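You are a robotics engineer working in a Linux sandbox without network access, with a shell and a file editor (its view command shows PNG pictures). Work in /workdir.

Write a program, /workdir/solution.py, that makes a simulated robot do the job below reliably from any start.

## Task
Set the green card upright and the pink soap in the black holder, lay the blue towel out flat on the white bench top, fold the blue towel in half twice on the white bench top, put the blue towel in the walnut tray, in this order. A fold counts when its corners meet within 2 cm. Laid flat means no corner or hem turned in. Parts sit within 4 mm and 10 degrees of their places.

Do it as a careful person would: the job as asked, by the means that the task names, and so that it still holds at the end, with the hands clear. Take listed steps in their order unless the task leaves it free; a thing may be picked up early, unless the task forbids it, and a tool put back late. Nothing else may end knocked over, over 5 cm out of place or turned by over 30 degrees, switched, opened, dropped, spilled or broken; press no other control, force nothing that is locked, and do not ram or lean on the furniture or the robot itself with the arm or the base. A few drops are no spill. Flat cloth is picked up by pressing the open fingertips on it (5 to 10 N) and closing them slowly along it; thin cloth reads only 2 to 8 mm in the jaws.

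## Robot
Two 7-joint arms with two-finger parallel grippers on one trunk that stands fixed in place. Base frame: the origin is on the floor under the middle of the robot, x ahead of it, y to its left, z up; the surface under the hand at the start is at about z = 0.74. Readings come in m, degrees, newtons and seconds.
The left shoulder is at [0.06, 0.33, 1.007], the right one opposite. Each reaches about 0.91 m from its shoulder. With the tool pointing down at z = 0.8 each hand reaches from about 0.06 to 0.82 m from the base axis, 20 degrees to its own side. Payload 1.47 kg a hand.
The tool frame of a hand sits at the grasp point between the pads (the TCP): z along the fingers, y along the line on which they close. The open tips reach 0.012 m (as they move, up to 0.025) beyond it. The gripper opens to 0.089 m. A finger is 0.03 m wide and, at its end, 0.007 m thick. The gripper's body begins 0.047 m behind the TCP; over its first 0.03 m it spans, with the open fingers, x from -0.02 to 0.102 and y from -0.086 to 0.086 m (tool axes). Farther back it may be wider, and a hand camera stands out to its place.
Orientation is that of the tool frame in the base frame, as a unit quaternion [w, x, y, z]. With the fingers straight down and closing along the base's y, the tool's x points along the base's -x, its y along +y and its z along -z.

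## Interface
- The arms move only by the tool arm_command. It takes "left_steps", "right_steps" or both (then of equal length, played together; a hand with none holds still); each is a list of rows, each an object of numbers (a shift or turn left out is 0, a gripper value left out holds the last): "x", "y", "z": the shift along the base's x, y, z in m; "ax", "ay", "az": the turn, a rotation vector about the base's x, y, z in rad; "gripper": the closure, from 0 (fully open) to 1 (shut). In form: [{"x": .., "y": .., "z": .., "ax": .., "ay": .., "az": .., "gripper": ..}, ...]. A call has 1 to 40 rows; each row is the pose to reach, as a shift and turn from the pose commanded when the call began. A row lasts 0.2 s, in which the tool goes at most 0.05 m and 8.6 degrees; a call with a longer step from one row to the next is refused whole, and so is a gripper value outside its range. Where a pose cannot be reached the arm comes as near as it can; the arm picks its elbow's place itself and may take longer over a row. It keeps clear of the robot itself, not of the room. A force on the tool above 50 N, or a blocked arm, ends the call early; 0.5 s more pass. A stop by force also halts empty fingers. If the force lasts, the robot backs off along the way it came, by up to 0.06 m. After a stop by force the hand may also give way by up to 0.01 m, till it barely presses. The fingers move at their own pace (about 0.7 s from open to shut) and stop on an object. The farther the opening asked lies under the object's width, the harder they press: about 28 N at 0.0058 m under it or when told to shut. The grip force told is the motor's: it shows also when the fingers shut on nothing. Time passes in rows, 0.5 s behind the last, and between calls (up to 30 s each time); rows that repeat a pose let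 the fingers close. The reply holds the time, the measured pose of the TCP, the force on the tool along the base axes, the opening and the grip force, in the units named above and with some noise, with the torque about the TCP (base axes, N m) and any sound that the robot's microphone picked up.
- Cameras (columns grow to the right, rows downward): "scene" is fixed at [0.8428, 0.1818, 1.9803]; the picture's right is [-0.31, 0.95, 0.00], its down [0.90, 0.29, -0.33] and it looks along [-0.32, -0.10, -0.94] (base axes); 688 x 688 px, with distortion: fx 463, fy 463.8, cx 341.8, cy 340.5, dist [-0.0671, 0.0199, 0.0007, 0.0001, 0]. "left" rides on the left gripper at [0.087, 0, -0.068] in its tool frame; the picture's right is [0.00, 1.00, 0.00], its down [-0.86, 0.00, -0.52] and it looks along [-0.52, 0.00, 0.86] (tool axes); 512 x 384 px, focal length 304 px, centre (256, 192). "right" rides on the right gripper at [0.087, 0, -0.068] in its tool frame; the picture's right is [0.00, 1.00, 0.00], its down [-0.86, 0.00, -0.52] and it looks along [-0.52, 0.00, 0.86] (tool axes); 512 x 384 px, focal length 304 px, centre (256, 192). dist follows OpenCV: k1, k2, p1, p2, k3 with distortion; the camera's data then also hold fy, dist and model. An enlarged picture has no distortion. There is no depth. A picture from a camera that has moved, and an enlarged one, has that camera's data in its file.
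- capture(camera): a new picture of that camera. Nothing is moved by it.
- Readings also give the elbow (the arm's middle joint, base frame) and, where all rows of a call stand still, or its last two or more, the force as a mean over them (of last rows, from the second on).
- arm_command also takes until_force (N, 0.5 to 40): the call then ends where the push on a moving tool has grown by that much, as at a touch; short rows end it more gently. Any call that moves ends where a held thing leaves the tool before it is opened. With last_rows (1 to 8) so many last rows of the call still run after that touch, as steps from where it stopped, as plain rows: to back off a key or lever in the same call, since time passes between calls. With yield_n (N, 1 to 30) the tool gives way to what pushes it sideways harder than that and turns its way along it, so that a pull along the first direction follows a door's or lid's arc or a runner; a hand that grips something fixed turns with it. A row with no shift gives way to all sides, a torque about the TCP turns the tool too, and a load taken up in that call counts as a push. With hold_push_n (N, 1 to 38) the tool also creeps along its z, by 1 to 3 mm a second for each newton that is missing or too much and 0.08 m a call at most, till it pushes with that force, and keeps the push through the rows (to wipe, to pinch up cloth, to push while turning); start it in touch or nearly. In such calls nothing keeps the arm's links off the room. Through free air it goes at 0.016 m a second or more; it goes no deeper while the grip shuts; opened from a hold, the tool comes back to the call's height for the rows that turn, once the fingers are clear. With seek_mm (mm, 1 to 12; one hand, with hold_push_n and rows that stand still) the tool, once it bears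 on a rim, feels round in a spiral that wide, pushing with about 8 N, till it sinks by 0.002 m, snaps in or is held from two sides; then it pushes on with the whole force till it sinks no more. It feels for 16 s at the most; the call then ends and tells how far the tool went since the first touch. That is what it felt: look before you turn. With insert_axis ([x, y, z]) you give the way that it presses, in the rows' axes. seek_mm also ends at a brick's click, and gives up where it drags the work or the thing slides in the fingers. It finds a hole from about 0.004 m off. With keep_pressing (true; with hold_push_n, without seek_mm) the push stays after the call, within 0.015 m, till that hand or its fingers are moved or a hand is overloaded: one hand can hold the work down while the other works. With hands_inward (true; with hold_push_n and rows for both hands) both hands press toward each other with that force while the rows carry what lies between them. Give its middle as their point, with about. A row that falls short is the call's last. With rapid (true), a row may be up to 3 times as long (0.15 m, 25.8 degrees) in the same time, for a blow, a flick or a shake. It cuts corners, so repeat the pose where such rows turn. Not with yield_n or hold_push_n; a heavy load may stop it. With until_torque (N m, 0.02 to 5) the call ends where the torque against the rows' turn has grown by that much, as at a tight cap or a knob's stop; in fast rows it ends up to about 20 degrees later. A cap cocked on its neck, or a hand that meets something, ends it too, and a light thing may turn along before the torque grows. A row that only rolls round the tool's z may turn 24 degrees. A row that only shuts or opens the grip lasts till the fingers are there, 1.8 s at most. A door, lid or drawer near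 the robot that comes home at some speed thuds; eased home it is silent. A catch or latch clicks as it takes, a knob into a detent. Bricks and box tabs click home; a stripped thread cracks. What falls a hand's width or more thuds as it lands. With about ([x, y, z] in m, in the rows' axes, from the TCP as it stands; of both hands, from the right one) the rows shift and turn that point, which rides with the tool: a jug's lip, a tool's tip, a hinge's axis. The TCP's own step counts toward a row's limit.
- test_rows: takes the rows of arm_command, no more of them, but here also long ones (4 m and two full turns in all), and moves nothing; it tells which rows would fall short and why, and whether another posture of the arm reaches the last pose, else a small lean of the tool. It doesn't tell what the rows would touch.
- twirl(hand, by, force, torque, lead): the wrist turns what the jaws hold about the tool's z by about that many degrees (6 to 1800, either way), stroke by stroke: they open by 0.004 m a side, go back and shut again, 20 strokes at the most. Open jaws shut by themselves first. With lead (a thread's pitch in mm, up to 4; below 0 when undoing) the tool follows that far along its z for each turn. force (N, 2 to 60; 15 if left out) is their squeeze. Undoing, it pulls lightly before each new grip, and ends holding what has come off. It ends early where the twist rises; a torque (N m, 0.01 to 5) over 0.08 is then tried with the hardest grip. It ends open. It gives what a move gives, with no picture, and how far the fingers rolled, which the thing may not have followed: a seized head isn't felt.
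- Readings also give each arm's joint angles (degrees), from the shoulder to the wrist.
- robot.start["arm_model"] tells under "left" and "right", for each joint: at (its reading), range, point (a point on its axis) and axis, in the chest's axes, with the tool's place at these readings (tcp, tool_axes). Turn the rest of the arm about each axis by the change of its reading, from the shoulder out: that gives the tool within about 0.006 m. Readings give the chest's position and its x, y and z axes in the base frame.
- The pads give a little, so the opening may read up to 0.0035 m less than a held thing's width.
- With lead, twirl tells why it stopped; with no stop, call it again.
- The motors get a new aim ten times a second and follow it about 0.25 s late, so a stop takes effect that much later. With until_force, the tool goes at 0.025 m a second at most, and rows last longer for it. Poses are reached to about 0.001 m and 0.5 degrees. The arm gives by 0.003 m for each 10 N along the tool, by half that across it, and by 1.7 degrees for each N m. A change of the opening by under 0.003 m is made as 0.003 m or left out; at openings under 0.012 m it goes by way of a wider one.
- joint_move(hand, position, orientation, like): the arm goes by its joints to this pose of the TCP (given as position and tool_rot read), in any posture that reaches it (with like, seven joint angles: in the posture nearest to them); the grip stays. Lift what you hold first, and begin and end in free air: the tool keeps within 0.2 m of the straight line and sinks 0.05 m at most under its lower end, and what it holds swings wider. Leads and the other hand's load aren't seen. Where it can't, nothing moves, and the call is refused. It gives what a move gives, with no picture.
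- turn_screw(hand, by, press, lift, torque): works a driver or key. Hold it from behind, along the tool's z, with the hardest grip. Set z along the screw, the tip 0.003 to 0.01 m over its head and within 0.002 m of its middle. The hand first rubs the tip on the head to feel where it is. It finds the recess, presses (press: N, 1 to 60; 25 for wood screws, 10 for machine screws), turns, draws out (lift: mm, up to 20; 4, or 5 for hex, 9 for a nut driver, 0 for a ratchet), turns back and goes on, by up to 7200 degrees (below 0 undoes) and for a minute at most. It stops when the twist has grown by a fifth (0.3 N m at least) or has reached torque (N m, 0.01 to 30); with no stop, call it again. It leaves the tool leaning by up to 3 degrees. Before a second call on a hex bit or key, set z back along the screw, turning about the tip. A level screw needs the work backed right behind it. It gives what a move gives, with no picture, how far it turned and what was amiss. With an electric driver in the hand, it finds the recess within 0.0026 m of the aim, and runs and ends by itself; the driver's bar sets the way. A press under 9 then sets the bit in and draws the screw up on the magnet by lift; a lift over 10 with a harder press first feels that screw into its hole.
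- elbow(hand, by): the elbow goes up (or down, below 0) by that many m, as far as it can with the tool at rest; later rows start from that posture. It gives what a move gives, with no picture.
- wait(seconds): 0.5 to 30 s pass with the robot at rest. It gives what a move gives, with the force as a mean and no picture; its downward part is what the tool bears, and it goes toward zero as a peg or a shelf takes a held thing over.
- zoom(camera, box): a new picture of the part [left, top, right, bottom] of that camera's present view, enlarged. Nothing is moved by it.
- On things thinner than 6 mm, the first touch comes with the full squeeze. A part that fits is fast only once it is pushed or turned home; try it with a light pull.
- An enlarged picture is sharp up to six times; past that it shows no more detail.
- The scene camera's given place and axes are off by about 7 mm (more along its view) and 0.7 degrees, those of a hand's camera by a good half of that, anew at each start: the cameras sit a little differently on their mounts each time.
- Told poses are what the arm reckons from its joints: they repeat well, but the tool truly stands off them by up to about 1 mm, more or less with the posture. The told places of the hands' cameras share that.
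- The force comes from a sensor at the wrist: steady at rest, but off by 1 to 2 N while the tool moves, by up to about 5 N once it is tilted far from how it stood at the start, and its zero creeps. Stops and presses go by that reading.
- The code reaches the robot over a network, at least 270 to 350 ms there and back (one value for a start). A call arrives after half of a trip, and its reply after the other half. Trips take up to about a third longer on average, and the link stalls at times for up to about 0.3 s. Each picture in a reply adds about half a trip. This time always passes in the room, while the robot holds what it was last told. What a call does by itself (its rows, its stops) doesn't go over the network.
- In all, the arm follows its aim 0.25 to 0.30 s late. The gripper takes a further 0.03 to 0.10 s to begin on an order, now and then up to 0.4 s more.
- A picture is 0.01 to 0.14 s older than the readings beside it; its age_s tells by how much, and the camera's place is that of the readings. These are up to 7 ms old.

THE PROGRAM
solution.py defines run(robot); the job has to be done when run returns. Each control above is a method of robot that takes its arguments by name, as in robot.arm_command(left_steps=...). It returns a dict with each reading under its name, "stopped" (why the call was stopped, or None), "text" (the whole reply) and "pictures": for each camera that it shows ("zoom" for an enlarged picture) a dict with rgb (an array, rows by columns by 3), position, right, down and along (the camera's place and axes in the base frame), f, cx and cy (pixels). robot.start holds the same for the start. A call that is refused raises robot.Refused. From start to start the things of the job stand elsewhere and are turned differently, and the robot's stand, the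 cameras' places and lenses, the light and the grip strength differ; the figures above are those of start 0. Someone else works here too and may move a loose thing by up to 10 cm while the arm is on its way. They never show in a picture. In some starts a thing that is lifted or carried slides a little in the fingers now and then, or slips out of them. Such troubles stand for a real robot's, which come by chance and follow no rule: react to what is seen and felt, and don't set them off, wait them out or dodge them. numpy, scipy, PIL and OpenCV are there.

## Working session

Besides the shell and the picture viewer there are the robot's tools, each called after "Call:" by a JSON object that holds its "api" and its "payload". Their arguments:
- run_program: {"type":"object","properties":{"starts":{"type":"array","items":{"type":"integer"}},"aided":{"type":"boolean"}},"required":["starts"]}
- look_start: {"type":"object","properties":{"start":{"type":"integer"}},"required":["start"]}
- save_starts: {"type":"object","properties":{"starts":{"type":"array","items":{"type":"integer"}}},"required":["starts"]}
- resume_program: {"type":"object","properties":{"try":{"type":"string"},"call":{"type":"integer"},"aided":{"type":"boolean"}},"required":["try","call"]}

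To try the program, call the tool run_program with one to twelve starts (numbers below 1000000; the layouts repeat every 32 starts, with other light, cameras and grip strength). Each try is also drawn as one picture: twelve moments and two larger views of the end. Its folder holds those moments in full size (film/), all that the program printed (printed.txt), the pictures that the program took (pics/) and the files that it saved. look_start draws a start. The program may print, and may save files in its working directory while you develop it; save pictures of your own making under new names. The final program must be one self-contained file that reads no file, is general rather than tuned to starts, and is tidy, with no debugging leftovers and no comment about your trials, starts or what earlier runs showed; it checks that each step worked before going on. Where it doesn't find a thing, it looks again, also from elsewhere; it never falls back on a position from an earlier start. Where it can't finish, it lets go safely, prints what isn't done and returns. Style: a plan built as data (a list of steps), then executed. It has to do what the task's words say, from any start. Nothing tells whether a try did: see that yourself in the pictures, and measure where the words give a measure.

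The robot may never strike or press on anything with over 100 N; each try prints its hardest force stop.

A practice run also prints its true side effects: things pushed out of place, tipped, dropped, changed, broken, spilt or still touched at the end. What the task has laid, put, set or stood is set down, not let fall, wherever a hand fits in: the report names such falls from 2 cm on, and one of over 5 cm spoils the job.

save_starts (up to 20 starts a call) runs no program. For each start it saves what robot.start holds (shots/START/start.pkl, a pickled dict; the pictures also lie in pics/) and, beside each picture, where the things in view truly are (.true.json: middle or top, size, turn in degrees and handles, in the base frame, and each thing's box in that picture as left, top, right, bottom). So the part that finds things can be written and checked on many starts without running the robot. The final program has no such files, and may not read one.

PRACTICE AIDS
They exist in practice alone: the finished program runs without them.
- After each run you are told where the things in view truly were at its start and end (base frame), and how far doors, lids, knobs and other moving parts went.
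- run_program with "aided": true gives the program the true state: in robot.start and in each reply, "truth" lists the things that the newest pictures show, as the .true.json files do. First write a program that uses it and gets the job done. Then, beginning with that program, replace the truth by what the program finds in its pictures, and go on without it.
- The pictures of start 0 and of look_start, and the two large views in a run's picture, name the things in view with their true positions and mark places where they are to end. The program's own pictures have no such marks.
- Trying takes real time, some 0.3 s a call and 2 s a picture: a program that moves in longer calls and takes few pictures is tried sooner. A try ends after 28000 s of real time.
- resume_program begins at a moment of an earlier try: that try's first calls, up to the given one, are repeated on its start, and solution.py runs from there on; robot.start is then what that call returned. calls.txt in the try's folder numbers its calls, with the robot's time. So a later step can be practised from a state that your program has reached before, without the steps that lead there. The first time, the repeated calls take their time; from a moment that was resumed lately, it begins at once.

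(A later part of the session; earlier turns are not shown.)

```bash
cd /workdir && cat src/h_cloth.py src/i_flat.py
```

```text
# ---------------------------------------------------------------- handling cloth

SIDE = {"left": 1, "right": -1}


class Room:
    """The free part of the bench."""

    def __init__(self, station):
        self.bench = station.bench
        self.shoulders = {h: chain.shoulder[:2] for h, chain in station.rig.chain.items()}
        self.grid = grid = Grid(self.bench.low - 0.4, self.bench.high + 0.3, 0.004)
        cells = np.insert(grid.places(np.ones(grid.shape, bool)), 2, TOP, axis=1)
        clutter = KDTree(np.vstack([station.clutter, (9, 9)])).query(cells[:, :2], distance_upper_bound=0.02)[0] < 0.01
        holder, tray = (np.all(np.abs(station.where(shape).inward(cells)[:, :2]) < shape.size[:2] / 2 + extra, axis=1)
                        for shape, extra in ((HOLDER, 0.006), (TRAY, 0.0)))
        self.space, self.headroom = self.distances(clutter | holder | tray), self.distances(clutter | holder)

    def distances(self, taken):
        taken = ndimage.binary_fill_holes(taken.reshape(self.grid.shape))
        return (ndimage.distance_transform_edt(~taken) - ndimage.distance_transform_edt(taken)) * self.grid.cell

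    def apart(self, places):
        """How far the arms, seen from above, keep from each other with the hands at these places."""
        gaps = []
        for hand in HANDS:
            arm, point = places[hand] - self.shoulders[hand], places[other(hand)] - self.shoulders[hand]
            share = np.clip(np.sum(arm * point, 1) / np.sum(arm * arm, 1), 0.0, 1.0)
            crossed = (SIDE[hand] * (arm[:, 0] * point[:, 1] - arm[:, 1] * point[:, 0]) > 0) & (share < 1)
            gaps.append(np.linalg.norm(point - share[:, None] * arm, axis=1) * np.where(crossed, -1, 1))
        return np.min(gaps, axis=0)

    def site(self, length, widths, reaches, pairs=(), yaws=range(-45, 46, 5), overhang=0.0, bare=None):
        """The best place for a patch of cloth with these widths along its length, after its cost.

        Each of `reaches` is a hand, a point of the patch and how far from the shoulder that may lie at most;
        each of `pairs` gives points at which the two hands have to be at once. The back end may overhang the bench.
        Where `bare` is given, only that point has to lie on the bare bench, and the rest may lie over the tray."""
        patch = np.array(list(product(np.linspace(-0.5, 0.5, 13), repeat=2)))
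        patch *= np.column_stack([np.full(len(patch), length), np.interp(patch[:, 0], np.linspace(-0.5, 0.5, len(widths)), widths)])
        centres = self.bench.low + np.array(list(product(np.arange(0.08, 0.42, 0.01), np.arange(0.3, 1.05, 0.01))))
        centres = centres[self.grid.read(self.space, centres) > 0.4 * self.grid.read(self.space, centres).max()]
        options = []
        for yaw in yaws:
            axes = turn(UP * math.radians(yaw))[:2, :2]
            points = centres[:, None] + patch @ axes.T
            space = self.grid.read(self.space, points).min(1)
            margin = self.bench.margin(points[:, patch[:, 0] >= overhang - length / 2]).min(1)
            cost = 3 * np.maximum(0.06 - space, 0) + 0.002 * abs(wrap(yaw, 180)) + 4 * np.maximum(0.29 - points[..., 0].min(1), 0)
            if bare is not None:
                space = np.minimum(self.grid.read(self.headroom, points).min(1) - 0.01,
                                   self.grid.read(self.space, centres + axes @ bare) - 0.06)
                margin = np.minimum(margin, self.bench.margin(centres + axes @ bare) - 0.05)
            cost += (100 * np.maximum(0.008 - space, 0) + 400 * np.maximum(-0.01 - space, 0)
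                     + 100 * np.maximum(0.015 - margin, 0) + 3 * np.maximum(0.05 - margin, 0))
            for hand, point, limit in reaches:
                reach = np.linalg.norm(centres + axes @ point - self.shoulders[hand], axis=1)
                cost += 2 * np.maximum(reach - limit + 0.1, 0) + 25 * np.abs(reach - np.clip(reach, 0.29, limit))
            for pair in pairs:
                cost += 15 * np.maximum(0.2 - self.apart({h: centres + axes @ point for h, point in pair.items()}), 0)
            options.append((cost.min(), yaw, centres[cost.argmin()]))
        cost, yaw, centre = min(options, key=lambda option: option[0])
        return cost, Frame.level(at_height(centre, TOP), yaw)


class Pinch:
    """Where and how cloth is taken. The fingers close across `hem`, which points from the grip along the held edge.

    The hand shifts by `sweep` while they close, so that one finger can stand still."""

    def __init__(self, place, hem, opening=0.05, force=8.0, tilt=(0.0, 0.0), height=0.008, sweep=(0.0, 0.0)):
        self.place, self.hem, self.tilt, self.sweep = (np.array(v, float) for v in (place, hem, tilt, sweep))
        self.opening, self.force, self.height = opening, force, height

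    @classmethod
    def at(cls, corner, along):
        """Across the one of a corner's hems that runs nearest to `along`."""
        hem, side = sorted(corner.edges, key=lambda edge: -edge @ along)
        return cls(corner.tip + 0.019 * hem + 0.021 * side, hem)


class Cloth:
    """Sees, pinches, carries and lays the towel."""

    def __init__(self, station):
        self.station, self.rig, self.eyes = station, station.rig, station.eyes
        self.holding = station.pinching
        self.centre, self.yaw = None, 0.0
        self.tray_slid = False

    def make_room(self, points, wanted):
        """Slides the tray a little aside, but only once, where it is nearer to these points than is wanted. Returns whether."""
        tray = self.station.where(TRAY)
        local = tray.inward(np.insert(points, 2, TOP, axis=1))[:, :2]
        way, room = -np.sign(local[:, 1].mean()) * tray.axes[:, 1], Room(self.station)
        log('  tray gap', np.linalg.norm(np.maximum(np.abs(local) - TRAY.size[:2] / 2, 0), axis=1).min())  # DEV
        if (self.tray_slid or np.linalg.norm(np.maximum(np.abs(local) - TRAY.size[:2] / 2, 0), axis=1).min() > wanted
                or room.grid.read(room.headroom, TRAY.points(tray) + 0.04 * way).min() < 0.005):
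            return False

        def fingers():
            return Pinch((self.station.where(TRAY).origin + 0.065 * way)[:2], way[:2], 0.07, height=0.005)

        _, facing, hand = min((*self.approach(h, fingers()), h) for h in HANDS)
        self.hover({hand: fingers()}, {hand: facing})
        self.station.look_again(TRAY)
        pose = self.pose_for(hand, fingers(), facing)
        self.rig.go({hand: [pose.but(UP * 0.03)]})
        if not self.rig.move({hand: [pose]}, 0.025, until_force=4):
            self.tray_slid = True
            self.rig.go({hand: [self.rig.leaning(hand, pose.but(shift * way), way[:2]) for shift in (0.06, 0.045)]}, 0.04)
        self.rig.rise([hand], TOP + 0.14)
        self.station.survey()
        return True

    def park(self, but=(), back=0.0):
        self.station.park([h for h in HANDS if h not in self.holding and h not in but], back)

    def look(self, z=TOP + 0.005):
        """The towel's silhouette in the scene camera, with the free hands out of the way."""
        self.park()
        for _ in range(3):
            if self.centre is None:
                self.centre = self.find()
            view = self.eyes.look("scene", self.station.level_points(self.centre - 0.27, self.centre + 0.27, 2))
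            outline = Outline(view, self.centre, 0.36, z)
            dev_outline(self, view, outline)  # DEV
            if outline.area < 0.008:
                self.centre = None
                continue
            self.centre = (outline.border.min(0) + outline.border.max(0)) / 2
            if view.inside(view.project(np.insert(outline.border, 2, TOP, axis=1)), 3).mean() > 0.97:
                break
        if self.centre is None:
            raise Trouble("the blue towel is not to be seen")
        self.station.heap = outline.points[::9]
        return outline

    def sheet(self, z):
        """The silhouette of the flat or folded towel, and its corners."""
        outline = self.look(z)
        corners = outline.sheet(self.yaw)
        self.yaw = angle_of(corners[2].tip + corners[3].tip - corners[0].tip - corners[1].tip)
        return outline, corners

    def find(self):
        bench = self.station.bench
        for back in (0.0, 0.1):
            self.park(back=back)
            outline = Outline(self.eyes.look("scene"), (bench.low + bench.high) / 2, 0.72)
            if outline.area > 0.008:
                return outline.points.mean(0)
        raise Trouble("the blue towel is not to be seen")

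    def pose_for(self, hand, pinch, facing):
        """The open fingertips just over the cloth, both equally high unless the pinch has a tilt."""
        pose = Pose(at_height(pinch.place, TOP + pinch.height), angle_of(pinch.hem) + facing, pinch.tilt, pinch.opening)
        pose = self.rig.leaning(hand, pose, pinch.hem)
        return pose.but(UP * 0.012 * abs(pose.axes[2, 0]), opening=pinch.opening)

    def passable(self, hand, pose):
        """The pose, leaning as the arm needs it and raised over what stands on the bench."""
        obstacles = self.station.obstacles()
        for lift in np.arange(0.0, 0.06, 0.004):
            raised = self.rig.leaning(hand, pose.but(UP * lift))
            if raised.clearance(obstacles, 0.05) > 0.008:
                break
        if lift: log('  raised', hand, lift)  # DEV
        return raised

    def effort(self, hand, pose):
        roll = abs(self.rig.roll(hand, pose))
        return (roll / 180 + 0.3 * max(roll - 160, 0) + 10 * (roll > 172) + (np.linalg.norm(pose.lean) / 14) ** 2
                + 2000 * self.rig.chain[hand].overreach(pose.position, pose.lean))

    def approach(self, hand, pinch):
        """The better way round for the hand at a pinch, after its cost; above 10 it is not to be had."""
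        options, obstacles = [], self.station.obstacles()
        for facing in (180, 0):
            pose = self.pose_for(hand, pinch, facing)
            cost = (self.effort(hand, pose) + (facing == 0) + 1500 * max(0.008 - pose.clearance(obstacles, pinch.opening), 0)
                    + 500 * max(0.022 - self.station.bench.margin(pinch.place), 0))
            options.append((cost + (self.hindrance({hand: pose}) if other(hand) in self.holding else 0.0), facing))
        return min(options)

    def hindrance(self, poses):
        """What it costs that the arms come close to each other at these poses, or over them."""
        return 250 * max(0.05 - min(self.rig.gap({h: pose.but(UP * z) for h, pose in poses.items()}) for z in (0.0, 0.11)), 0)

    def crowding(self, pinches):
        return self.hindrance({h: self.pose_for(h, pinch, self.approach(h, pinch)[1]) for h, pinch in pinches.items()})

    def close_look(self, hand, corner, z=TOP + 0.005, within=0.035):
        """A corner as the hand's camera shows it, or None where it is not near its expected place."""
        view = self.eyes.look(hand, self.station.level_points(corner.tip - within - 0.04, corner.tip + within + 0.04, 2))
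        outline = Outline(view, corner.tip, within + 0.065, z)
        near = [c for c in outline.corners if np.linalg.norm(c.tip - corner.tip) < within and c.inward @ corner.inward > 0.85]
        dev_corner(self, hand, view, outline, corner, near)  # DEV
        return near[0] if near else None

    def layers(self, camera, corner, z):
        """At a corner of the folded towel: the tip of the top layer, and the tips that stand out furthest."""
        middle = corner.tip + 0.025 * corner.inward
        view = self.eyes.look(camera, self.station.level_points(middle - 0.075, middle + 0.075, 2))
        top, outer = Outline(view, middle, 0.1, z).layers(corner.inward)
        dev_layers(self, camera, view, corner, z, top, outer)  # DEV
        return top, outer

    def hover(self, pinches, facings):
        self.park(but=pinches)
        self.rig.travel({h: self.pose_for(h, p, facings[h]).but(z=TOP + 0.1, opening=p.opening) for h, p in pinches.items()})

    def take_corners(self, corners, hems):
        """Hovers over corners, looks at them closely and pinches each across a hem. Returns them as last seen."""
        pinches = {h: Pinch.at(corner, hems[h]) for h, corner in corners.items()}
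        facings = {h: self.approach(h, pinch)[1] for h, pinch in pinches.items()}
        self.hover(pinches, facings)
        closer = {h: self.close_look(h, corner) for h, corner in corners.items()}
        if not all(closer.values()):
            raise Trouble("a corner of the towel is not where it was")
        self.pinch({h: Pinch.at(corner, hems[h]) for h, corner in closer.items()}, facings)
        return closer

    def pinch(self, pinches, facings, feel=False):
        """Lowers the open fingertips, presses them on the cloth and closes them slowly."""
        poses = {h: self.pose_for(h, pinch, facings[h]) for h, pinch in pinches.items()}
        above = {h: self.rig.leaning(h, pose.but(z=TOP + 0.06, opening=pose.opening)) for h, pose in poses.items()}
        self.rig.go({h: [above[h]] + [poses[h]] * (not feel) for h in poses}, 0.12)
        if feel:
            self.rig.move({h: [pose] for h, pose in poses.items()}, 0.025, until_force=3)
        shares = np.r_[np.zeros(4), np.linspace(0, 1, 10 if any(p.sweep.any() for p in pinches.values()) else 4)[1:]]
        rows = {h: [self.rig.pose(h).but(at_height(p.sweep * min(1.1 * share, 1), 0.0), opening=p.opening * (1 - share))
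                    for share in shares] for h, p in pinches.items()}
        self.holding.update(facings)
        self.rig.play(rows, hold_push_n=max(p.force for p in pinches.values()))
        show(self.rig, 'pinched lean %s' % [round(np.linalg.norm(p.lean)) for p in poses.values()])  # DEV
        self.check_grips()

    def walk(self, hand, pinch, facing, step):
        """Presses the open fingertips on the top layer and moves it by a step, first with one finger, then with the other."""
        pose, shares = self.pose_for(hand, pinch, facing), np.r_[np.zeros(3), np.linspace(0, 1, 11), 1.0]
        self.rig.go({hand: [pose]}, 0.12)
        self.rig.play({hand: [pose.but(at_height(step * share, 0.0), opening=pinch.opening - np.linalg.norm(step) * (1 - abs(1 - 2 * share)))
                              for share in shares]}, hold_push_n=pinch.force)
        self.rig.rise([hand], TOP + 0.1, 0.1)

    def empty_hands(self):
        return [h for h in self.holding if self.rig.opening(h) < 0.0018]

    def check_grips(self):
        if self.empty_hands():
            raise Trouble("the fingers hold no cloth")

    def let_go(self, hands, opening=0.05, sweep=np.zeros(3)):
        """Opens the hands and lifts them. With a sweep the rear fingers tip the held edge over that way."""
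        rows = {h: [self.rig.leaning(h, self.rig.pose(h).but(sweep * share, opening=opening))
                    for share in ((0.25, 0.5, 0.75, 1.0) if sweep.any() else (0.0, 0.0))] for h in hands}
        for hand in rows:
            self.holding.pop(hand, None)
        if rows:
            self.rig.play(rows)
            self.rig.rise(rows, TOP + 0.14)

    def put_down(self):
        """Lowers whatever cloth is held onto free bench and lets go of it."""
        self.let_go(self.empty_hands())
        try:
            if self.holding and (self.edge()[0][2] > TOP + 0.05 or self.station.bench.margin(self.edge()[0]) < 0.02):
                self.park()
                site = Room(self.station).site(0.34, [0.3], [(h, (0.1, SIDE[h] * 0.1), 0.7) for h in self.holding])[1]
                self.raise_grips()
                self.centre = site.origin[:2]
                self.carry(site, [(-0.05, 0.35), (0.1, 0.035)], 0.2 * (len(self.holding) - 1))
        finally:
            self.let_go(self.holding)

    def edge(self):
        """The middle, direction and span of what the hands hold."""
        places = [self.rig.position(h) for h in HANDS if h in self.holding]
        line = places[0] - places[-1]
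        return np.mean(places, 0), wrap(angle_of(line) - 90), np.linalg.norm(line[:2])

    def path(self, stops, twist=0.0):
        """The holding hands' poses through these stops: each a middle, a direction and a span of the held edge."""
        middle, yaw, span = self.edge()
        last, line = np.r_[middle, yaw if len(self.holding) == 2 else stops[0][1], span], []
        for index, (middle, yaw, span) in enumerate(stops):
            stop = np.r_[middle, yaw, span]
            count = math.ceil(max(np.linalg.norm((stop - last)[:3]) / 0.085, abs(stop[3] - last[3]) / 20, 1))
            line += [(last + share * (stop - last), (1 - share) * (index == 0)) for share in np.linspace(0, 1, count + 1)[1:]]
            last = stop
        paths = {}
        for hand, facing in self.holding.items():
            places = [stop[:3] + at_height(SIDE[hand] * stop[4] / 2 * across(direction(stop[3])), 0.0) for stop, _ in line]
            azimuths = np.array([self.rig.chain[hand].azimuth(place) for place in places])
            rolls = np.array([stop[3] for stop, _ in line]) - 90 * SIDE[hand] + facing + twist - azimuths
            rolls = np.unwrap(np.r_[self.rig.roll(hand, self.rig.pose(hand)), rolls], period=360)
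            rolls = np.clip(rolls[1:] + (rolls[0] - rolls[1]) * np.array([lag for _, lag in line]), -160, 160)
            paths[hand] = [self.passable(hand, Pose(*pose)) for pose in zip(places, azimuths + rolls)]
        return paths

    def carry(self, site, stops, span=0.0, twist=0.0):
        """Takes the held edge along a site's middle line, through stops given by their place along it and height."""
        self.rig.go(self.path([(site.outward((x, 0.0, z)), wrap(site.yaw, 180), span) for x, z in stops], twist), 0.22)
        self.check_grips()

    def raise_grips(self, z=TOP + 0.11):
        self.rig.go({h: [self.rig.leaning(h, self.rig.pose(h).but(z=max(z, self.rig.position(h)[2])))] for h in self.holding}, 0.15)
        self.rig.raise_elbows(self.holding)
        self.check_grips()

    def stretch(self, limit):
        """Draws the hands apart till the cloth is taut. Returns the span."""
        middle, yaw, _ = self.edge()
        stopped = self.rig.move(self.path([(middle, yaw, limit)]), 0.025, until_force=2)
        show(self.rig, f'stretched {self.edge()[2]:.3f}')  # DEV
        self.check_grips()
        return self.edge()[2] if stopped else limit


# ---------------------------------------------------------------- laying the towel out

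class Spreader:
    """Lays the towel out flat: it finds its way to the two corners of a short hem, lifts them and draws the rest out."""

    SHORT, LONG = 0.31, 0.44   # the most that the grips on a short and on a long hem are apart
    HALF = np.array([LENGTH, WIDTH]) / 2

    def __init__(self, cloth):
        self.cloth, self.rig, self.station = cloth, cloth.rig, cloth.station
        self.twists = cycle((0, 70, -70, 180))
        self.doubts, self.failed = {}, []
        self.room = self.site = self.trails = self.kept = None

    def choose_site(self):
        self.room = Room(self.station)
        self.trails = {h: self.trail_site(h) for h in HANDS}
        reaches = [(h, (end * (LENGTH / 2 - 0.04), SIDE[h] * 0.13), limit) for h in HANDS for end, limit in ((1, 0.82), (-1, 0.72))]
        cost, self.site = self.room.site(LENGTH, [WIDTH], reaches)
        log('  flat site', round(cost, 2), self.site.origin[:2].round(2), round(self.site.yaw))  # DEV

    def trail_site(self, anchor):
        """Where one hand can draw the towel out behind it so that the other gets at its corners, after the cost."""
        free = other(anchor)
        reaches = [(anchor, (0.21, 0.0), 0.68), (anchor, (-0.25, 0.0), 0.8), (free, (0.2, 0.0), 0.76), (free, (0.02, 0.0), 0.72)]
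        pairs = [{anchor: (-0.25, 0.0), free: point} for point in ((0.02, 0.06), (0.02, -0.06), (0.2, 0.0))]
        return self.room.site(0.52, [0.1, 0.24, 0.24], reaches, pairs, range(-180, 180, 10), 0.09)

    def wide_site(self, anchor, span):
        """Where the hands can lay a long hem or a diagonal so that the free hand then gets at the next corner, after the cost."""
        widths, options = [0.24 if span > self.LONG else span + 0.04, span + 0.04], []
        for way in (-1, 1):
            ends = [{h: (x, SIDE[h] * way * span / 2) for h in HANDS} for x in (-0.19, 0.13)]
            corner = (-0.1, SIDE[anchor] * way * (widths[0] / 2 - 0.02))
            reaches = [(h, end[h], limit) for h in HANDS for end, limit in zip(ends, (0.85, 0.8))] + [(other(anchor), corner, 0.77)]
            yaws = np.arange(-60, 61, 10) + 90 * (1 - way)
            options.append(self.room.site(0.29, widths, reaches, ends + [{**ends[1], other(anchor): corner}], yaws, bare=corner))
        return min(options, key=lambda option: option[0])

    def cost(self, hand, corner, along):
        tried = sum(np.linalg.norm(place - corner.tip) < 0.012 for place in self.failed)
        return self.cloth.approach(hand, Pinch.at(corner, along))[0] + corner.doubt + 3 * tried

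    def take(self, corners, hems):
        self.failed += [corner.tip for corner in corners.values()]
        self.doubts.update({h: corner.doubt for h, corner in corners.items()})
        self.doubts.update({h: corner.doubt for h, corner in self.cloth.take_corners(corners, hems).items()})
        self.cloth.raise_grips()
        self.failed.clear()
        dev_held(self.cloth)  # DEV

    def take_pair(self, outline):
        """Takes two free corners, if there are such; best those that a whole short hem joins."""
        options = []
        for left, right in product([c for c in outline.corners if c.doubt < 2.5], repeat=2):
            span, along = np.linalg.norm(right.tip - left.tip), unit(right.tip - left.tip)
            if span > 0.19 and along[1] < 0.4:
                corners, hems = {"left": left, "right": right}, {"left": along, "right": -along}
                cost = (sum(self.cost(h, corners[h], hems[h]) + corners[h].doubt + 10 * (1 - (corners[h].edges @ hems[h]).max())
                            for h in HANDS) + 3 * (1 + along[1]) + 80 * max(0.28 - span, 0) + 4 * (span > self.SHORT)
                        + self.cloth.crowding({h: Pinch.at(corners[h], hems[h]) for h in HANDS}))
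                options.append((cost, corners, hems))
        cost, corners, hems = min(options, key=lambda option: option[0], default=(99, None, None))
        log('  pair', round(cost, 1), np.round([o[0] for o in options], 1))  # DEV
        if cost < 16:
            self.take(corners, hems)
        return cost < 16

    def take_first(self, outline):
        """Takes a free corner, if there is one."""
        options = [(self.cost(h, c, hem) + 2 * max(self.trails[h][0] - self.trails[other(h)][0], 0), h, c, hem)
                   for h in HANDS for c in outline.corners for hem in c.edges]
        cost, hand, corner, hem = min(options, key=lambda option: option[0], default=(99, None, None, None))
        if cost < 10:
            self.take({hand: corner}, {hand: hem})
        return cost < 10

    def take_second(self, outline, reach=1.0, limit=17):
        """Takes another corner with the free hand, best one that a short hem joins to the held one."""
        anchor, = self.cloth.holding
        hand, held, options = other(anchor), self.rig.position(anchor)[:2], []
        for corner in outline.corners:
            span = np.linalg.norm(held - corner.tip)
            for hem in corner.edges if 0.16 < span < reach and corner.doubt < 5 else []:
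                joined = hem @ unit(held - corner.tip) > 0.85
                cost = corner.doubt + 2 * (not joined) + 4 * (span > self.SHORT) + 60 * max(0.225 - span, 0)
                options.append((cost + self.cost(hand, corner, hem), corner, hem))
        cost, corner, hem = min(options, key=lambda option: option[0], default=(99, None, None))
        dev_trail(self.cloth, outline, 'second')  # DEV
        log('  second', round(cost, 1), np.round([o[0] for o in options], 1))  # DEV
        if cost < limit:
            self.take({hand: corner}, {hand: hem})
        return cost < limit

    def haul(self, outline):
        """Draws the heap to where both hands get at it, and so also changes its shape."""
        goal = self.room.site(0.34, [0.3], [(h, (0.1, 0.0), 0.68) for h in HANDS])[1].origin[:2]
        depth = ndimage.distance_transform_edt(outline.mask) * outline.grid.cell
        places = outline.grid.places((depth > 0.025) & (depth < 0.035))
        middle = outline.points.mean(0)
        way = goal - middle if np.linalg.norm(goal - middle) > 0.05 else direction(np.random.uniform(0, 360)) * 0.08
        pinches = [Pinch(places[np.argmax(places @ way)], direction(angle), 0.06) for angle in (0, 45, 90, 135)]
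        _, facing, hand, pinch = min([(*self.cloth.approach(h, p), h, p) for h in HANDS for p in pinches], key=lambda o: o[0])
        self.cloth.hover({hand: pinch}, {hand: facing})
        self.cloth.pinch({hand: pinch}, {hand: facing}, feel=True)
        pose = self.rig.pose(hand).but(lean=(0.0, 0.0))
        self.rig.go({hand: [self.rig.leaning(hand, pose.but(at_height(way * share, 0.0), z=TOP + z))
                            for share, z in ((0.1, 0.07), (0.9, 0.07), (1.0, 0.03))]}, 0.15)
        self.cloth.let_go([hand])

    def trail(self):
        """Lets the towel hang from one corner and draws it out over the bench."""
        anchor, = self.cloth.holding
        site = self.trails[anchor][1]
        self.cloth.park()
        self.cloth.raise_grips()
        self.cloth.carry(site, [(0.21, 0.55), (0.2, 0.5), (-0.2, 0.08), (-0.25, 0.04)], twist=next(self.twists) * -SIDE[anchor])
        self.cloth.centre = site.origin[:2]

    def hang(self):
        """Lifts the two held corners and finds out how far apart they are."""
        start = max(-0.29, 0.2 - self.site.origin[0])
        self.cloth.carry(self.site, [(-0.1, 0.3), (start, 0.46)], float(np.clip(self.cloth.edge()[2] - 0.02, 0.2, 0.36)))
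        return self.cloth.stretch(0.5)

    def lay_wide(self, span):
        """Lays a long hem or a diagonal down, so that the other corners show, and keeps one end of it."""
        sites = {h: self.wide_site(h, span) for h in HANDS}
        self.kept = min(HANDS, key=lambda h: sites[h][0] + self.doubts[h] + (h == self.kept))
        log('  wide', self.kept, {h: (round(c, 1), s.origin[:2].round(2).tolist(), round(s.yaw)) for h, (c, s) in sites.items()})  # DEV
        site, drop = sites[self.kept][1], 0.27 if span < self.LONG else 0.23
        stops = [(-0.17, 0.4), (-0.19, drop + 0.01), (-0.1, drop - 0.025), (-0.04, drop - 0.08), (0.09, 0.06), (0.13, 0.025)]
        self.cloth.carry(site, stops, span - 0.01)
        self.cloth.centre = site.origin[:2]
        self.cloth.let_go([other(self.kept)])

    def draw_out(self, span):
        """Draws the towel, held by a short hem, away from the robot onto the bench; its lower hem meets the top trailing."""
        start, end = self.site.inward(self.cloth.edge()[0])[0], LENGTH / 2 - 0.045
        stops = [(start + 0.01, 0.43), (start + 0.12, 0.395), (start + 0.2, 0.33), (end - 0.05, 0.06), (end, 0.014)]
        self.cloth.carry(self.site, stops, span - 0.006)
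        self.cloth.let_go(HANDS, sweep=0.035 * self.site.axes[:, 0])
        self.cloth.centre, self.cloth.yaw = self.site.origin[:2], wrap(self.site.yaw, 180)

    def advance(self):
        """One move towards a flat towel, by what the hands hold. Returns whether it ended with the towel drawn out."""
        if not self.cloth.holding:
            outline = self.cloth.look()
            if not self.take_pair(outline) and not self.take_first(outline):
                self.haul(outline)
        elif len(self.cloth.holding) == 1:
            self.trail()
            self.take_second(self.cloth.look())
        else:
            span = self.hang()
            if span < 0.285:
                self.draw_out(span)
                return True
            self.lay_wide(span)
            outline = self.cloth.look()
            spare = sum(corner.doubt < 1 for corner in outline.corners) > 1
            if not self.take_second(outline, self.SHORT, 7 if spare else 14) and spare:
                self.cloth.let_go(list(self.cloth.holding))
        return False

    def lies_flat(self):
        outline, corners = self.cloth.sheet(TOP + 0.005)
        tips = np.array([corner.tip for corner in corners])
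        spans = np.linalg.norm(tips[[0, 1, 2, 3, 0, 1]] - tips[[1, 2, 3, 0, 2, 3]], axis=1)
        full = np.array([WIDTH, LENGTH] * 2 + [math.hypot(WIDTH, LENGTH)] * 2)
        scale = np.clip(np.median(spans / full), 0.985, 1.015)
        filled = outline.area / cv2.contourArea(tips.astype(np.float32))
        log('  flat?', ((spans / scale - full) * 1000).round(), round(scale, 3), round(filled, 3))  # DEV
        dev_measure(self, tips)  # DEV
        return np.all(np.abs(spans / scale - full) < 0.013) and 0.96 < filled < 1.04

    def spread(self):
        self.choose_site()
        if self.cloth.make_room(self.site.outward(self.station.level_points(-self.HALF, self.HALF) - UP * TOP)[:, :2], 0.022):
            self.choose_site()
        for _ in range(12):
            try:
                if self.advance():
                    return
            except Trouble as trouble:
                show(self.rig, f'trouble {trouble}')  # DEV
                self.cloth.let_go(self.cloth.empty_hands())
        raise Trouble("no short hem of the towel could be taken")
```

```bash
cd /workdir && cat src/a_base.py src/b_rig.py
```

```text
import math
from copy import copy
from functools import cached_property, partial
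from itertools import cycle, product, takewhile
from typing import Callable, NamedTuple

import cv2
import numpy as np
from scipy import ndimage
from scipy.spatial import KDTree, distance_matrix
from scipy.spatial.transform import Rotation

HANDS = ("left", "right")
UP = np.array([0.0, 0.0, 1.0])
MAX_OPENING = 0.089
TIPS = 0.025
TOP = 0.74


# ---------------------------------------------------------------- geometry

def other(hand):
    return HANDS[1 - HANDS.index(hand)]


def unit(v):
    v = np.asarray(v, float)
    return v / max(np.linalg.norm(v), 1e-12)


def wrap(angle, period=360.0):
    return (angle + period / 2) % period - period / 2


def direction(angle):
    return np.array([math.cos(math.radians(angle)), math.sin(math.radians(angle))])


def angle_of(v):
    return math.degrees(math.atan2(v[1], v[0]))


def across(v):
    return np.array([-v[1], v[0]])


def at_height(xy, z):
    return np.array([xy[0], xy[1], z], float)


def turn(vector):
    return cv2.Rodrigues(np.asarray(vector, float))[0]


def turn_vector(matrix):
    return Rotation.from_matrix(matrix).as_rotvec()


def tool_axes(heading, lean=(0.0, 0.0)):
    """Fingers down with the camera side towards `heading`, then the tips swung along `lean` (degrees)."""
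    x = at_height(direction(heading), 0.0)
    upright = np.column_stack([x, np.cross(-UP, x), -UP])
    return turn(np.radians([lean[1], -lean[0], 0.0])) @ upright


def tip_reach(opening):
    """How far the fingertips stand beyond the tool point."""
    return TIPS - 0.013 * (opening / MAX_OPENING) ** 2


def box_corners(box):
    return np.array(list(product(*np.transpose(box))))


class Frame:
    """A place with three axes."""

    def __init__(self, origin, axes):
        self.origin, self.axes = np.array(origin, float), np.array(axes, float)

    @classmethod
    def level(cls, origin, yaw):
        return cls(origin, turn(UP * math.radians(yaw)))

    @property
    def yaw(self):
        return angle_of(self.axes[:, 0])

    @property
    def tilt(self):
        return math.degrees(math.acos(min(1.0, abs(self.axes[2, 2]))))

    def outward(self, points):
        return np.asarray(points, float) @ self.axes.T + self.origin

    def inward(self, points):
        return (np.asarray(points, float) - self.origin) @ self.axes

    def inverse(self):
        return Frame(self.inward(np.zeros(3)), self.axes.T)

    def __matmul__(self, other):
        return Frame(self.outward(other.origin), self.axes @ other.axes)


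class Chain:
    """Kinematics of one arm."""

    def __init__(self, model, chest, chest_axes):
        frame = np.array(chest_axes, float).T
        self.zero = np.radians(model["at"])
        self.limits = np.radians(model["range"])
        self.points = np.array(model["point"]) @ frame.T + chest
        self.axes = np.array([unit(frame @ a) for a in model["axis"]])
        self.tcp = frame @ model["tcp"] + chest
        self.tool = Rotation.from_matrix(frame @ np.array(model["tool_axes"]).T).as_matrix()
        self.shoulder = self.points[0]
        self.spin = np.sign(self.axes[0][2])

    def forward(self, q):
        rot, shift = np.eye(3), np.zeros(3)
        points, axes = np.empty((7, 3)), np.empty((7, 3))
        for i in range(7):
            points[i], axes[i] = rot @ self.points[i] + shift, rot @ self.axes[i]
            step = turn(axes[i] * (q[i] - self.zero[i]))
            rot, shift = step @ rot, step @ (shift - points[i]) + points[i]
        return rot @ self.tcp + shift, rot @ self.tool, points, axes

    def azimuth(self, position):
        return angle_of(np.asarray(position)[:2] - self.shoulder[:2])

    def overreach(self, tips, leans):
        """By how much fingertips at a place are too far for the arm, or too near, with each of these leans of the fingers."""
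        leans = np.radians(leans)
        size = np.linalg.norm(leans, axis=-1, keepdims=True)
        offset = tips - self.shoulder
        along = np.concatenate([leans * np.sinc(size / np.pi), -np.cos(size)], -1) @ offset
        wrist = np.hypot(along - 0.272, np.sqrt(offset @ offset - along ** 2) - 0.076)
        return np.abs(wrist - np.clip(wrist, 0.21, 0.625))

    def solve(self, position, axes, seed=None):
        """Elbow-up joint angles for a pose, or None."""
        if seed is None:
            azimuth = self.azimuth(position)
            roll = self.spin * wrap(azimuth - angle_of(axes[:, 0]))
            seed = np.radians([self.spin * azimuth, 20.0, 0.0, 100.0, 0.0, 80.0, roll])
        q = np.array(seed, float)
        for _ in range(40):
            tcp, tool, points, joint_axes = self.forward(q)
            error = np.r_[position - tcp, 0.3 * cv2.Rodrigues(axes @ tool.T)[0].ravel(), -0.02 * q[2]]
            if np.linalg.norm(error[:6]) < 3e-4 and abs(q[2]) < 0.02:
                return q
            jacobian = np.vstack([np.cross(joint_axes, tcp - points).T, 0.3 * joint_axes.T, 0.02 * np.eye(7)[2]])
            step = np.linalg.solve(jacobian.T @ jacobian + 1e-5 * np.eye(7), jacobian.T @ error)
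            q = np.clip(q + step * min(1.0, 0.4 / np.abs(step).max()), self.limits[:, 0] + 0.05, self.limits[:, 1] - 0.05)
            q[3] = max(q[3], math.radians(32.0))
        return None


# ---------------------------------------------------------------- the robot

class Trouble(Exception):
    """A step did not go as planned."""


class Pose:
    """A hand's place: where its shut fingertips are, the heading of its camera side, the fingers' lean, the opening."""

    BALLS = np.array([(0.0, 0.0, 0.0, 0.03), (0.0, -0.03, -0.05, 0.03), (0.0, 0.03, -0.05, 0.03), (0.085, 0.0, -0.07, 0.03),
                      (0.0, 0.0, -0.1, 0.05), (0.0, 0.0, -0.17, 0.055), (0.0, 0.0, -0.24, 0.06)])

    def __init__(self, position, heading, lean=(0.0, 0.0), opening=None):
        self.position = np.array(position, float)
        self.heading = float(heading)
        self.lean = np.array(lean, float)
        self.opening = opening

    @classmethod
    def of(cls, tool):
        fingers = tool.axes[:, 2]
        lean = unit(fingers[:2]) * math.degrees(math.atan2(np.linalg.norm(fingers[:2]), -fingers[2]))
        upright = turn(np.radians([-lean[1], lean[0], 0.0])) @ tool.axes
        return cls(tool.origin + TIPS * fingers, angle_of(upright[:, 0]), lean)

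    @cached_property
    def axes(self):
        return tool_axes(self.heading, self.lean)

    @property
    def tcp(self):
        return self.position - TIPS * self.axes[:, 2]

    @property
    def tool(self):
        return Frame(self.tcp, self.axes)

    def but(self, shift=(0.0, 0.0, 0.0), z=None, **changes):
        fields = dict(position=self.position, heading=self.heading, lean=self.lean, opening=None)
        fields.update(changes)
        pose = Pose(**fields)
        pose.position += shift
        if z is not None:
            pose.position[2] = z
        return pose

    def clearance(self, points, opening):
        """The least distance from the hand, with its camera, to these points."""
        if not len(points):
            return 1.0
        local, half = self.tool.inward(points), opening / 2
        local[:, 1] = np.abs(local[:, 1])
        parts = np.array([[(-0.016, 0.0, -0.03), (0.016, half + 0.012, tip_reach(opening))],
                          [(-0.02, 0.0, -0.2), (0.02, half + 0.042, -0.022)],
                          [(-0.04, 0.0, -0.2), (0.105, 0.045, -0.047)]])
        outside = np.maximum(parts[:, :1] - local, local - parts[:, 1:])
        return float((np.linalg.norm(np.maximum(outside, 0), axis=2) + np.minimum(outside.max(2), 0)).min())


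class Rig:
    """The robot's calls, with its newest readings."""

    def __init__(self, robot):
        self.robot = robot
        self.state, self.loads = dict(robot.start), {}
        chest = np.array(self.state["chest position"], float)
        self.chain = {h: Chain(robot.start["arm_model"][h], chest, self.state["chest axes"]) for h in HANDS}

    def call(self, control, **arguments):
        reply = getattr(self.robot, control)(**arguments)
        self.state.update(reply)
        return reply

    def tool(self, hand):
        w, x, y, z = self.state[hand + "_tool_rot"]
        return Frame(self.state[hand + "_position"], Rotation.from_quat([x, y, z, w]).as_matrix())

    def pose(self, hand):
        return Pose.of(self.tool(hand))

    def position(self, hand):
        return self.pose(hand).position

    def opening(self, hand):
        return self.state[hand + "_opening"]

    def force(self, hand):
        return np.array(self.state[hand + "_ft_force"], float)

    def joints(self, hand):
        return np.array(self.state[hand + "_joint angles"], float)

    def solids(self, hand):
        """Sets of points whose hulls hold the arm's links, the hand and its camera."""
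        joints, tool = self.chain[hand].forward(np.radians(self.joints(hand)))[2], self.tool(hand)
        ball = 0.068 * np.array([unit(way) for way in product((-1, 0, 1), repeat=3)])
        line = [joints[0], joints[3], joints[4], joints[5], joints[6], tool.outward(UP * -0.14)]
        links = [np.vstack([a + ball, b + ball]) for a, b in zip(line, line[1:])]
        parts = [[(-0.02, -0.03, -0.05), (0.02, 0.03, TIPS)], [(-0.04, -0.065, -0.14), (0.04, 0.065, -0.03)],
                 [(0.0, -0.025, -0.1), (0.115, 0.025, -0.045)]]
        return links + [tool.outward(box_corners(part)) for part in parts]

    def roll(self, hand, pose):
        """The wrist's turn away from its middle."""
        return wrap(pose.heading - self.chain[hand].azimuth(pose.position))

    def leaning(self, hand, pose, line=None):
        """The pose with the fingers swung out or in, along `line` if given, as far as the arm needs to reach it."""
        outward = unit((pose.position - self.chain[hand].shoulder)[:2])
        way = outward if line is None else line * np.copysign(1.0, line @ outward)
        leans = pose.lean + np.outer(sorted(range(55, -26, -1), key=abs), way)
        return pose.but(lean=leans[np.argmin(self.chain[hand].overreach(pose.position, leans))], opening=pose.opening)

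    def gap(self, poses, forearms=True):
        """The room between the arms, with these hands at these poses and any other where it is."""
        balls = []
        for hand, chain in self.chain.items():
            pose = poses.get(hand) or self.pose(hand)
            balls.append(np.column_stack([pose.tool.outward(Pose.BALLS[:, :3]), Pose.BALLS[:, 3]]))
            joints = chain.solve(pose.tcp, pose.axes) if forearms else None
            if joints is not None:
                elbow, wrist = chain.forward(joints)[2][[3, 5]]
                balls[-1] = np.vstack([balls[-1], np.insert(np.linspace(elbow, wrist, 8), 3, 0.06, axis=1)])
        return (distance_matrix(balls[0][:, :3], balls[1][:, :3]) - balls[0][:, 3:] - balls[1][:, 3]).min()

    def between(self, hand, a, b, share):
        """The pose part way from a to b, with the wrist turning the way that its range allows."""
        chain = self.chain[hand]
        sweep = wrap(chain.azimuth(b.position) - chain.azimuth(a.position)) + self.roll(hand, b) - self.roll(hand, a)
        return Pose(a.position + share * (b.position - a.position), a.heading + share * sweep,
                    a.lean + share * (b.lean - a.lean), b.opening)

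    def sample(self, paths, speed):
        """Poses one row apart along the hands' paths."""
        last = {h: self.pose(h) for h in paths}
        rows = {h: [] for h in paths}
        for leg in range(max(len(p) for p in paths.values())):
            goals = {h: p[min(leg, len(p) - 1)] for h, p in paths.items()}
            count = 1
            for h, goal in goals.items():
                half = self.between(h, last[h], goal, 0.5)
                spin = 2 * math.hypot(half.heading - last[h].heading, np.linalg.norm(half.lean - last[h].lean))
                shift = np.linalg.norm(goal.position - last[h].position) + TIPS * math.radians(spin) * 0.5
                count = max(count, math.ceil(shift / min(0.2 * speed, 0.045)), math.ceil(spin / 7.5))
            for h, goal in goals.items():
                rows[h] += [self.between(h, last[h], goal, (i + 1) / count) for i in range(count)]
            last = goals
        return rows

    @staticmethod
    def row(pose, tool):
        values = np.r_[pose.tcp - tool.origin, turn_vector(pose.axes @ tool.axes.T)]
        row = dict(zip(("x", "y", "z", "ax", "ay", "az"), values.tolist()))
        if pose.opening is not None:
            row["gripper"] = float(np.clip(1.0 - pose.opening / MAX_OPENING, 0.0, 1.0))
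        return row

    def miss(self, hand, pose):
        """How far the hand is from a pose, in rows."""
        tool = self.tool(hand)
        spin = np.degrees(np.linalg.norm(turn_vector(pose.axes @ tool.axes.T)))
        return max(np.linalg.norm(pose.tcp - tool.origin) / 0.05, spin / 8.6)

    def play(self, rows, **options):
        """Sends poses as rows, in as few calls as may be. Returns why the arms stopped, or None."""
        rows = {h: list(poses) for h, poses in rows.items()}
        while all(rows.values()):
            gap = max(self.miss(h, poses[0]) for h, poses in rows.items())
            if gap > 1.8:
                return "an arm fell short"
            steps = {}
            for h, poses in rows.items():
                if gap > 0.98:
                    poses.insert(0, self.between(h, self.pose(h), poses[0], 0.5))
                tool = self.tool(h)
                near = takewhile(lambda p: np.linalg.norm(turn_vector(p.axes @ tool.axes.T)) < 2.8, poses[:40])
                steps[h] = [self.row(pose, tool) for pose in near]
            count = min(len(s) for s in steps.values())
            reply = self.call("arm_command", **{h + "_steps": s[:count] for h, s in steps.items()}, **options)
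            if reply["stopped"]:
                for hand in rows:
                    if f"({hand} hand): the held thing left" in reply["stopped"]:
                        self.loads.pop(hand, None)
                return reply["stopped"]
            rows = {h: poses[count:] for h, poses in rows.items()}
        return None

    def move(self, paths, speed=0.235, **options):
        rows = self.sample(paths, speed)
        room = min(self.gap(dict(zip(rows, poses)), False) for poses in zip(*rows.values()))
        if room < min(0.005, self.gap({}, False) - 0.002):
            return "the hands would meet"
        return self.play(rows, **options)

    def go(self, paths, speed=0.235):
        """A move that has to arrive."""
        stopped = self.move(paths, speed)
        if stopped or any(self.miss(h, path[-1]) > 0.4 for h, path in paths.items()):
            raise Trouble(stopped or "an arm fell short")

    def route(self, hand, goal, height):
        """Up to a safe height, over, and down to the goal."""
        start, goal = self.pose(hand), self.leaning(hand, goal)
        if np.linalg.norm((goal.position - start.position)[:2]) < 0.012 and abs(wrap(goal.heading - start.heading)) < 6:
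            return [goal] * 3
        return [self.leaning(hand, start.but(z=max(height, start.position[2]))),
                self.leaning(hand, goal.but(z=max(height, goal.position[2]), opening=goal.opening)), goal]

    def travel(self, goals, height=TOP + 0.13):
        self.go({h: self.route(h, goal, height) for h, goal in goals.items()})

    def grip(self, openings):
        self.play({h: [self.pose(h).but(opening=opening)] for h, opening in openings.items()})

    def rise(self, hands, z, speed=0.18):
        low = [h for h in hands if self.position(h)[2] < z - 0.005]
        if low:
            self.play(self.sample({h: [self.leaning(h, self.pose(h).but(z=z))] for h in low}, speed))

    def raise_elbows(self, hands):
        for hand in hands:
            if abs(np.sin(np.radians(self.joints(hand)[1:3])).prod()) > 0.22:
                self.call("elbow", hand=hand, by=0.3)

    def unwind(self, hand, pose):
        """Goes to a pose by the joints, ending with the elbow up."""
        self.rise([hand], TOP + 0.18)
        if self.position(hand)[2] < TOP + 0.14:
            raise Trouble(f"the {hand} hand cannot rise")
        joints = self.chain[hand].solve(pose.tcp, pose.axes)
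        x, y, z, w = Rotation.from_matrix(pose.axes).as_quat().tolist()
        try:
            self.call("joint_move", hand=hand, position=pose.tcp.tolist(), orientation=[w, x, y, z],
                      like=np.degrees(joints).tolist())
        except self.robot.Refused:
            self.move({hand: [pose]})
```

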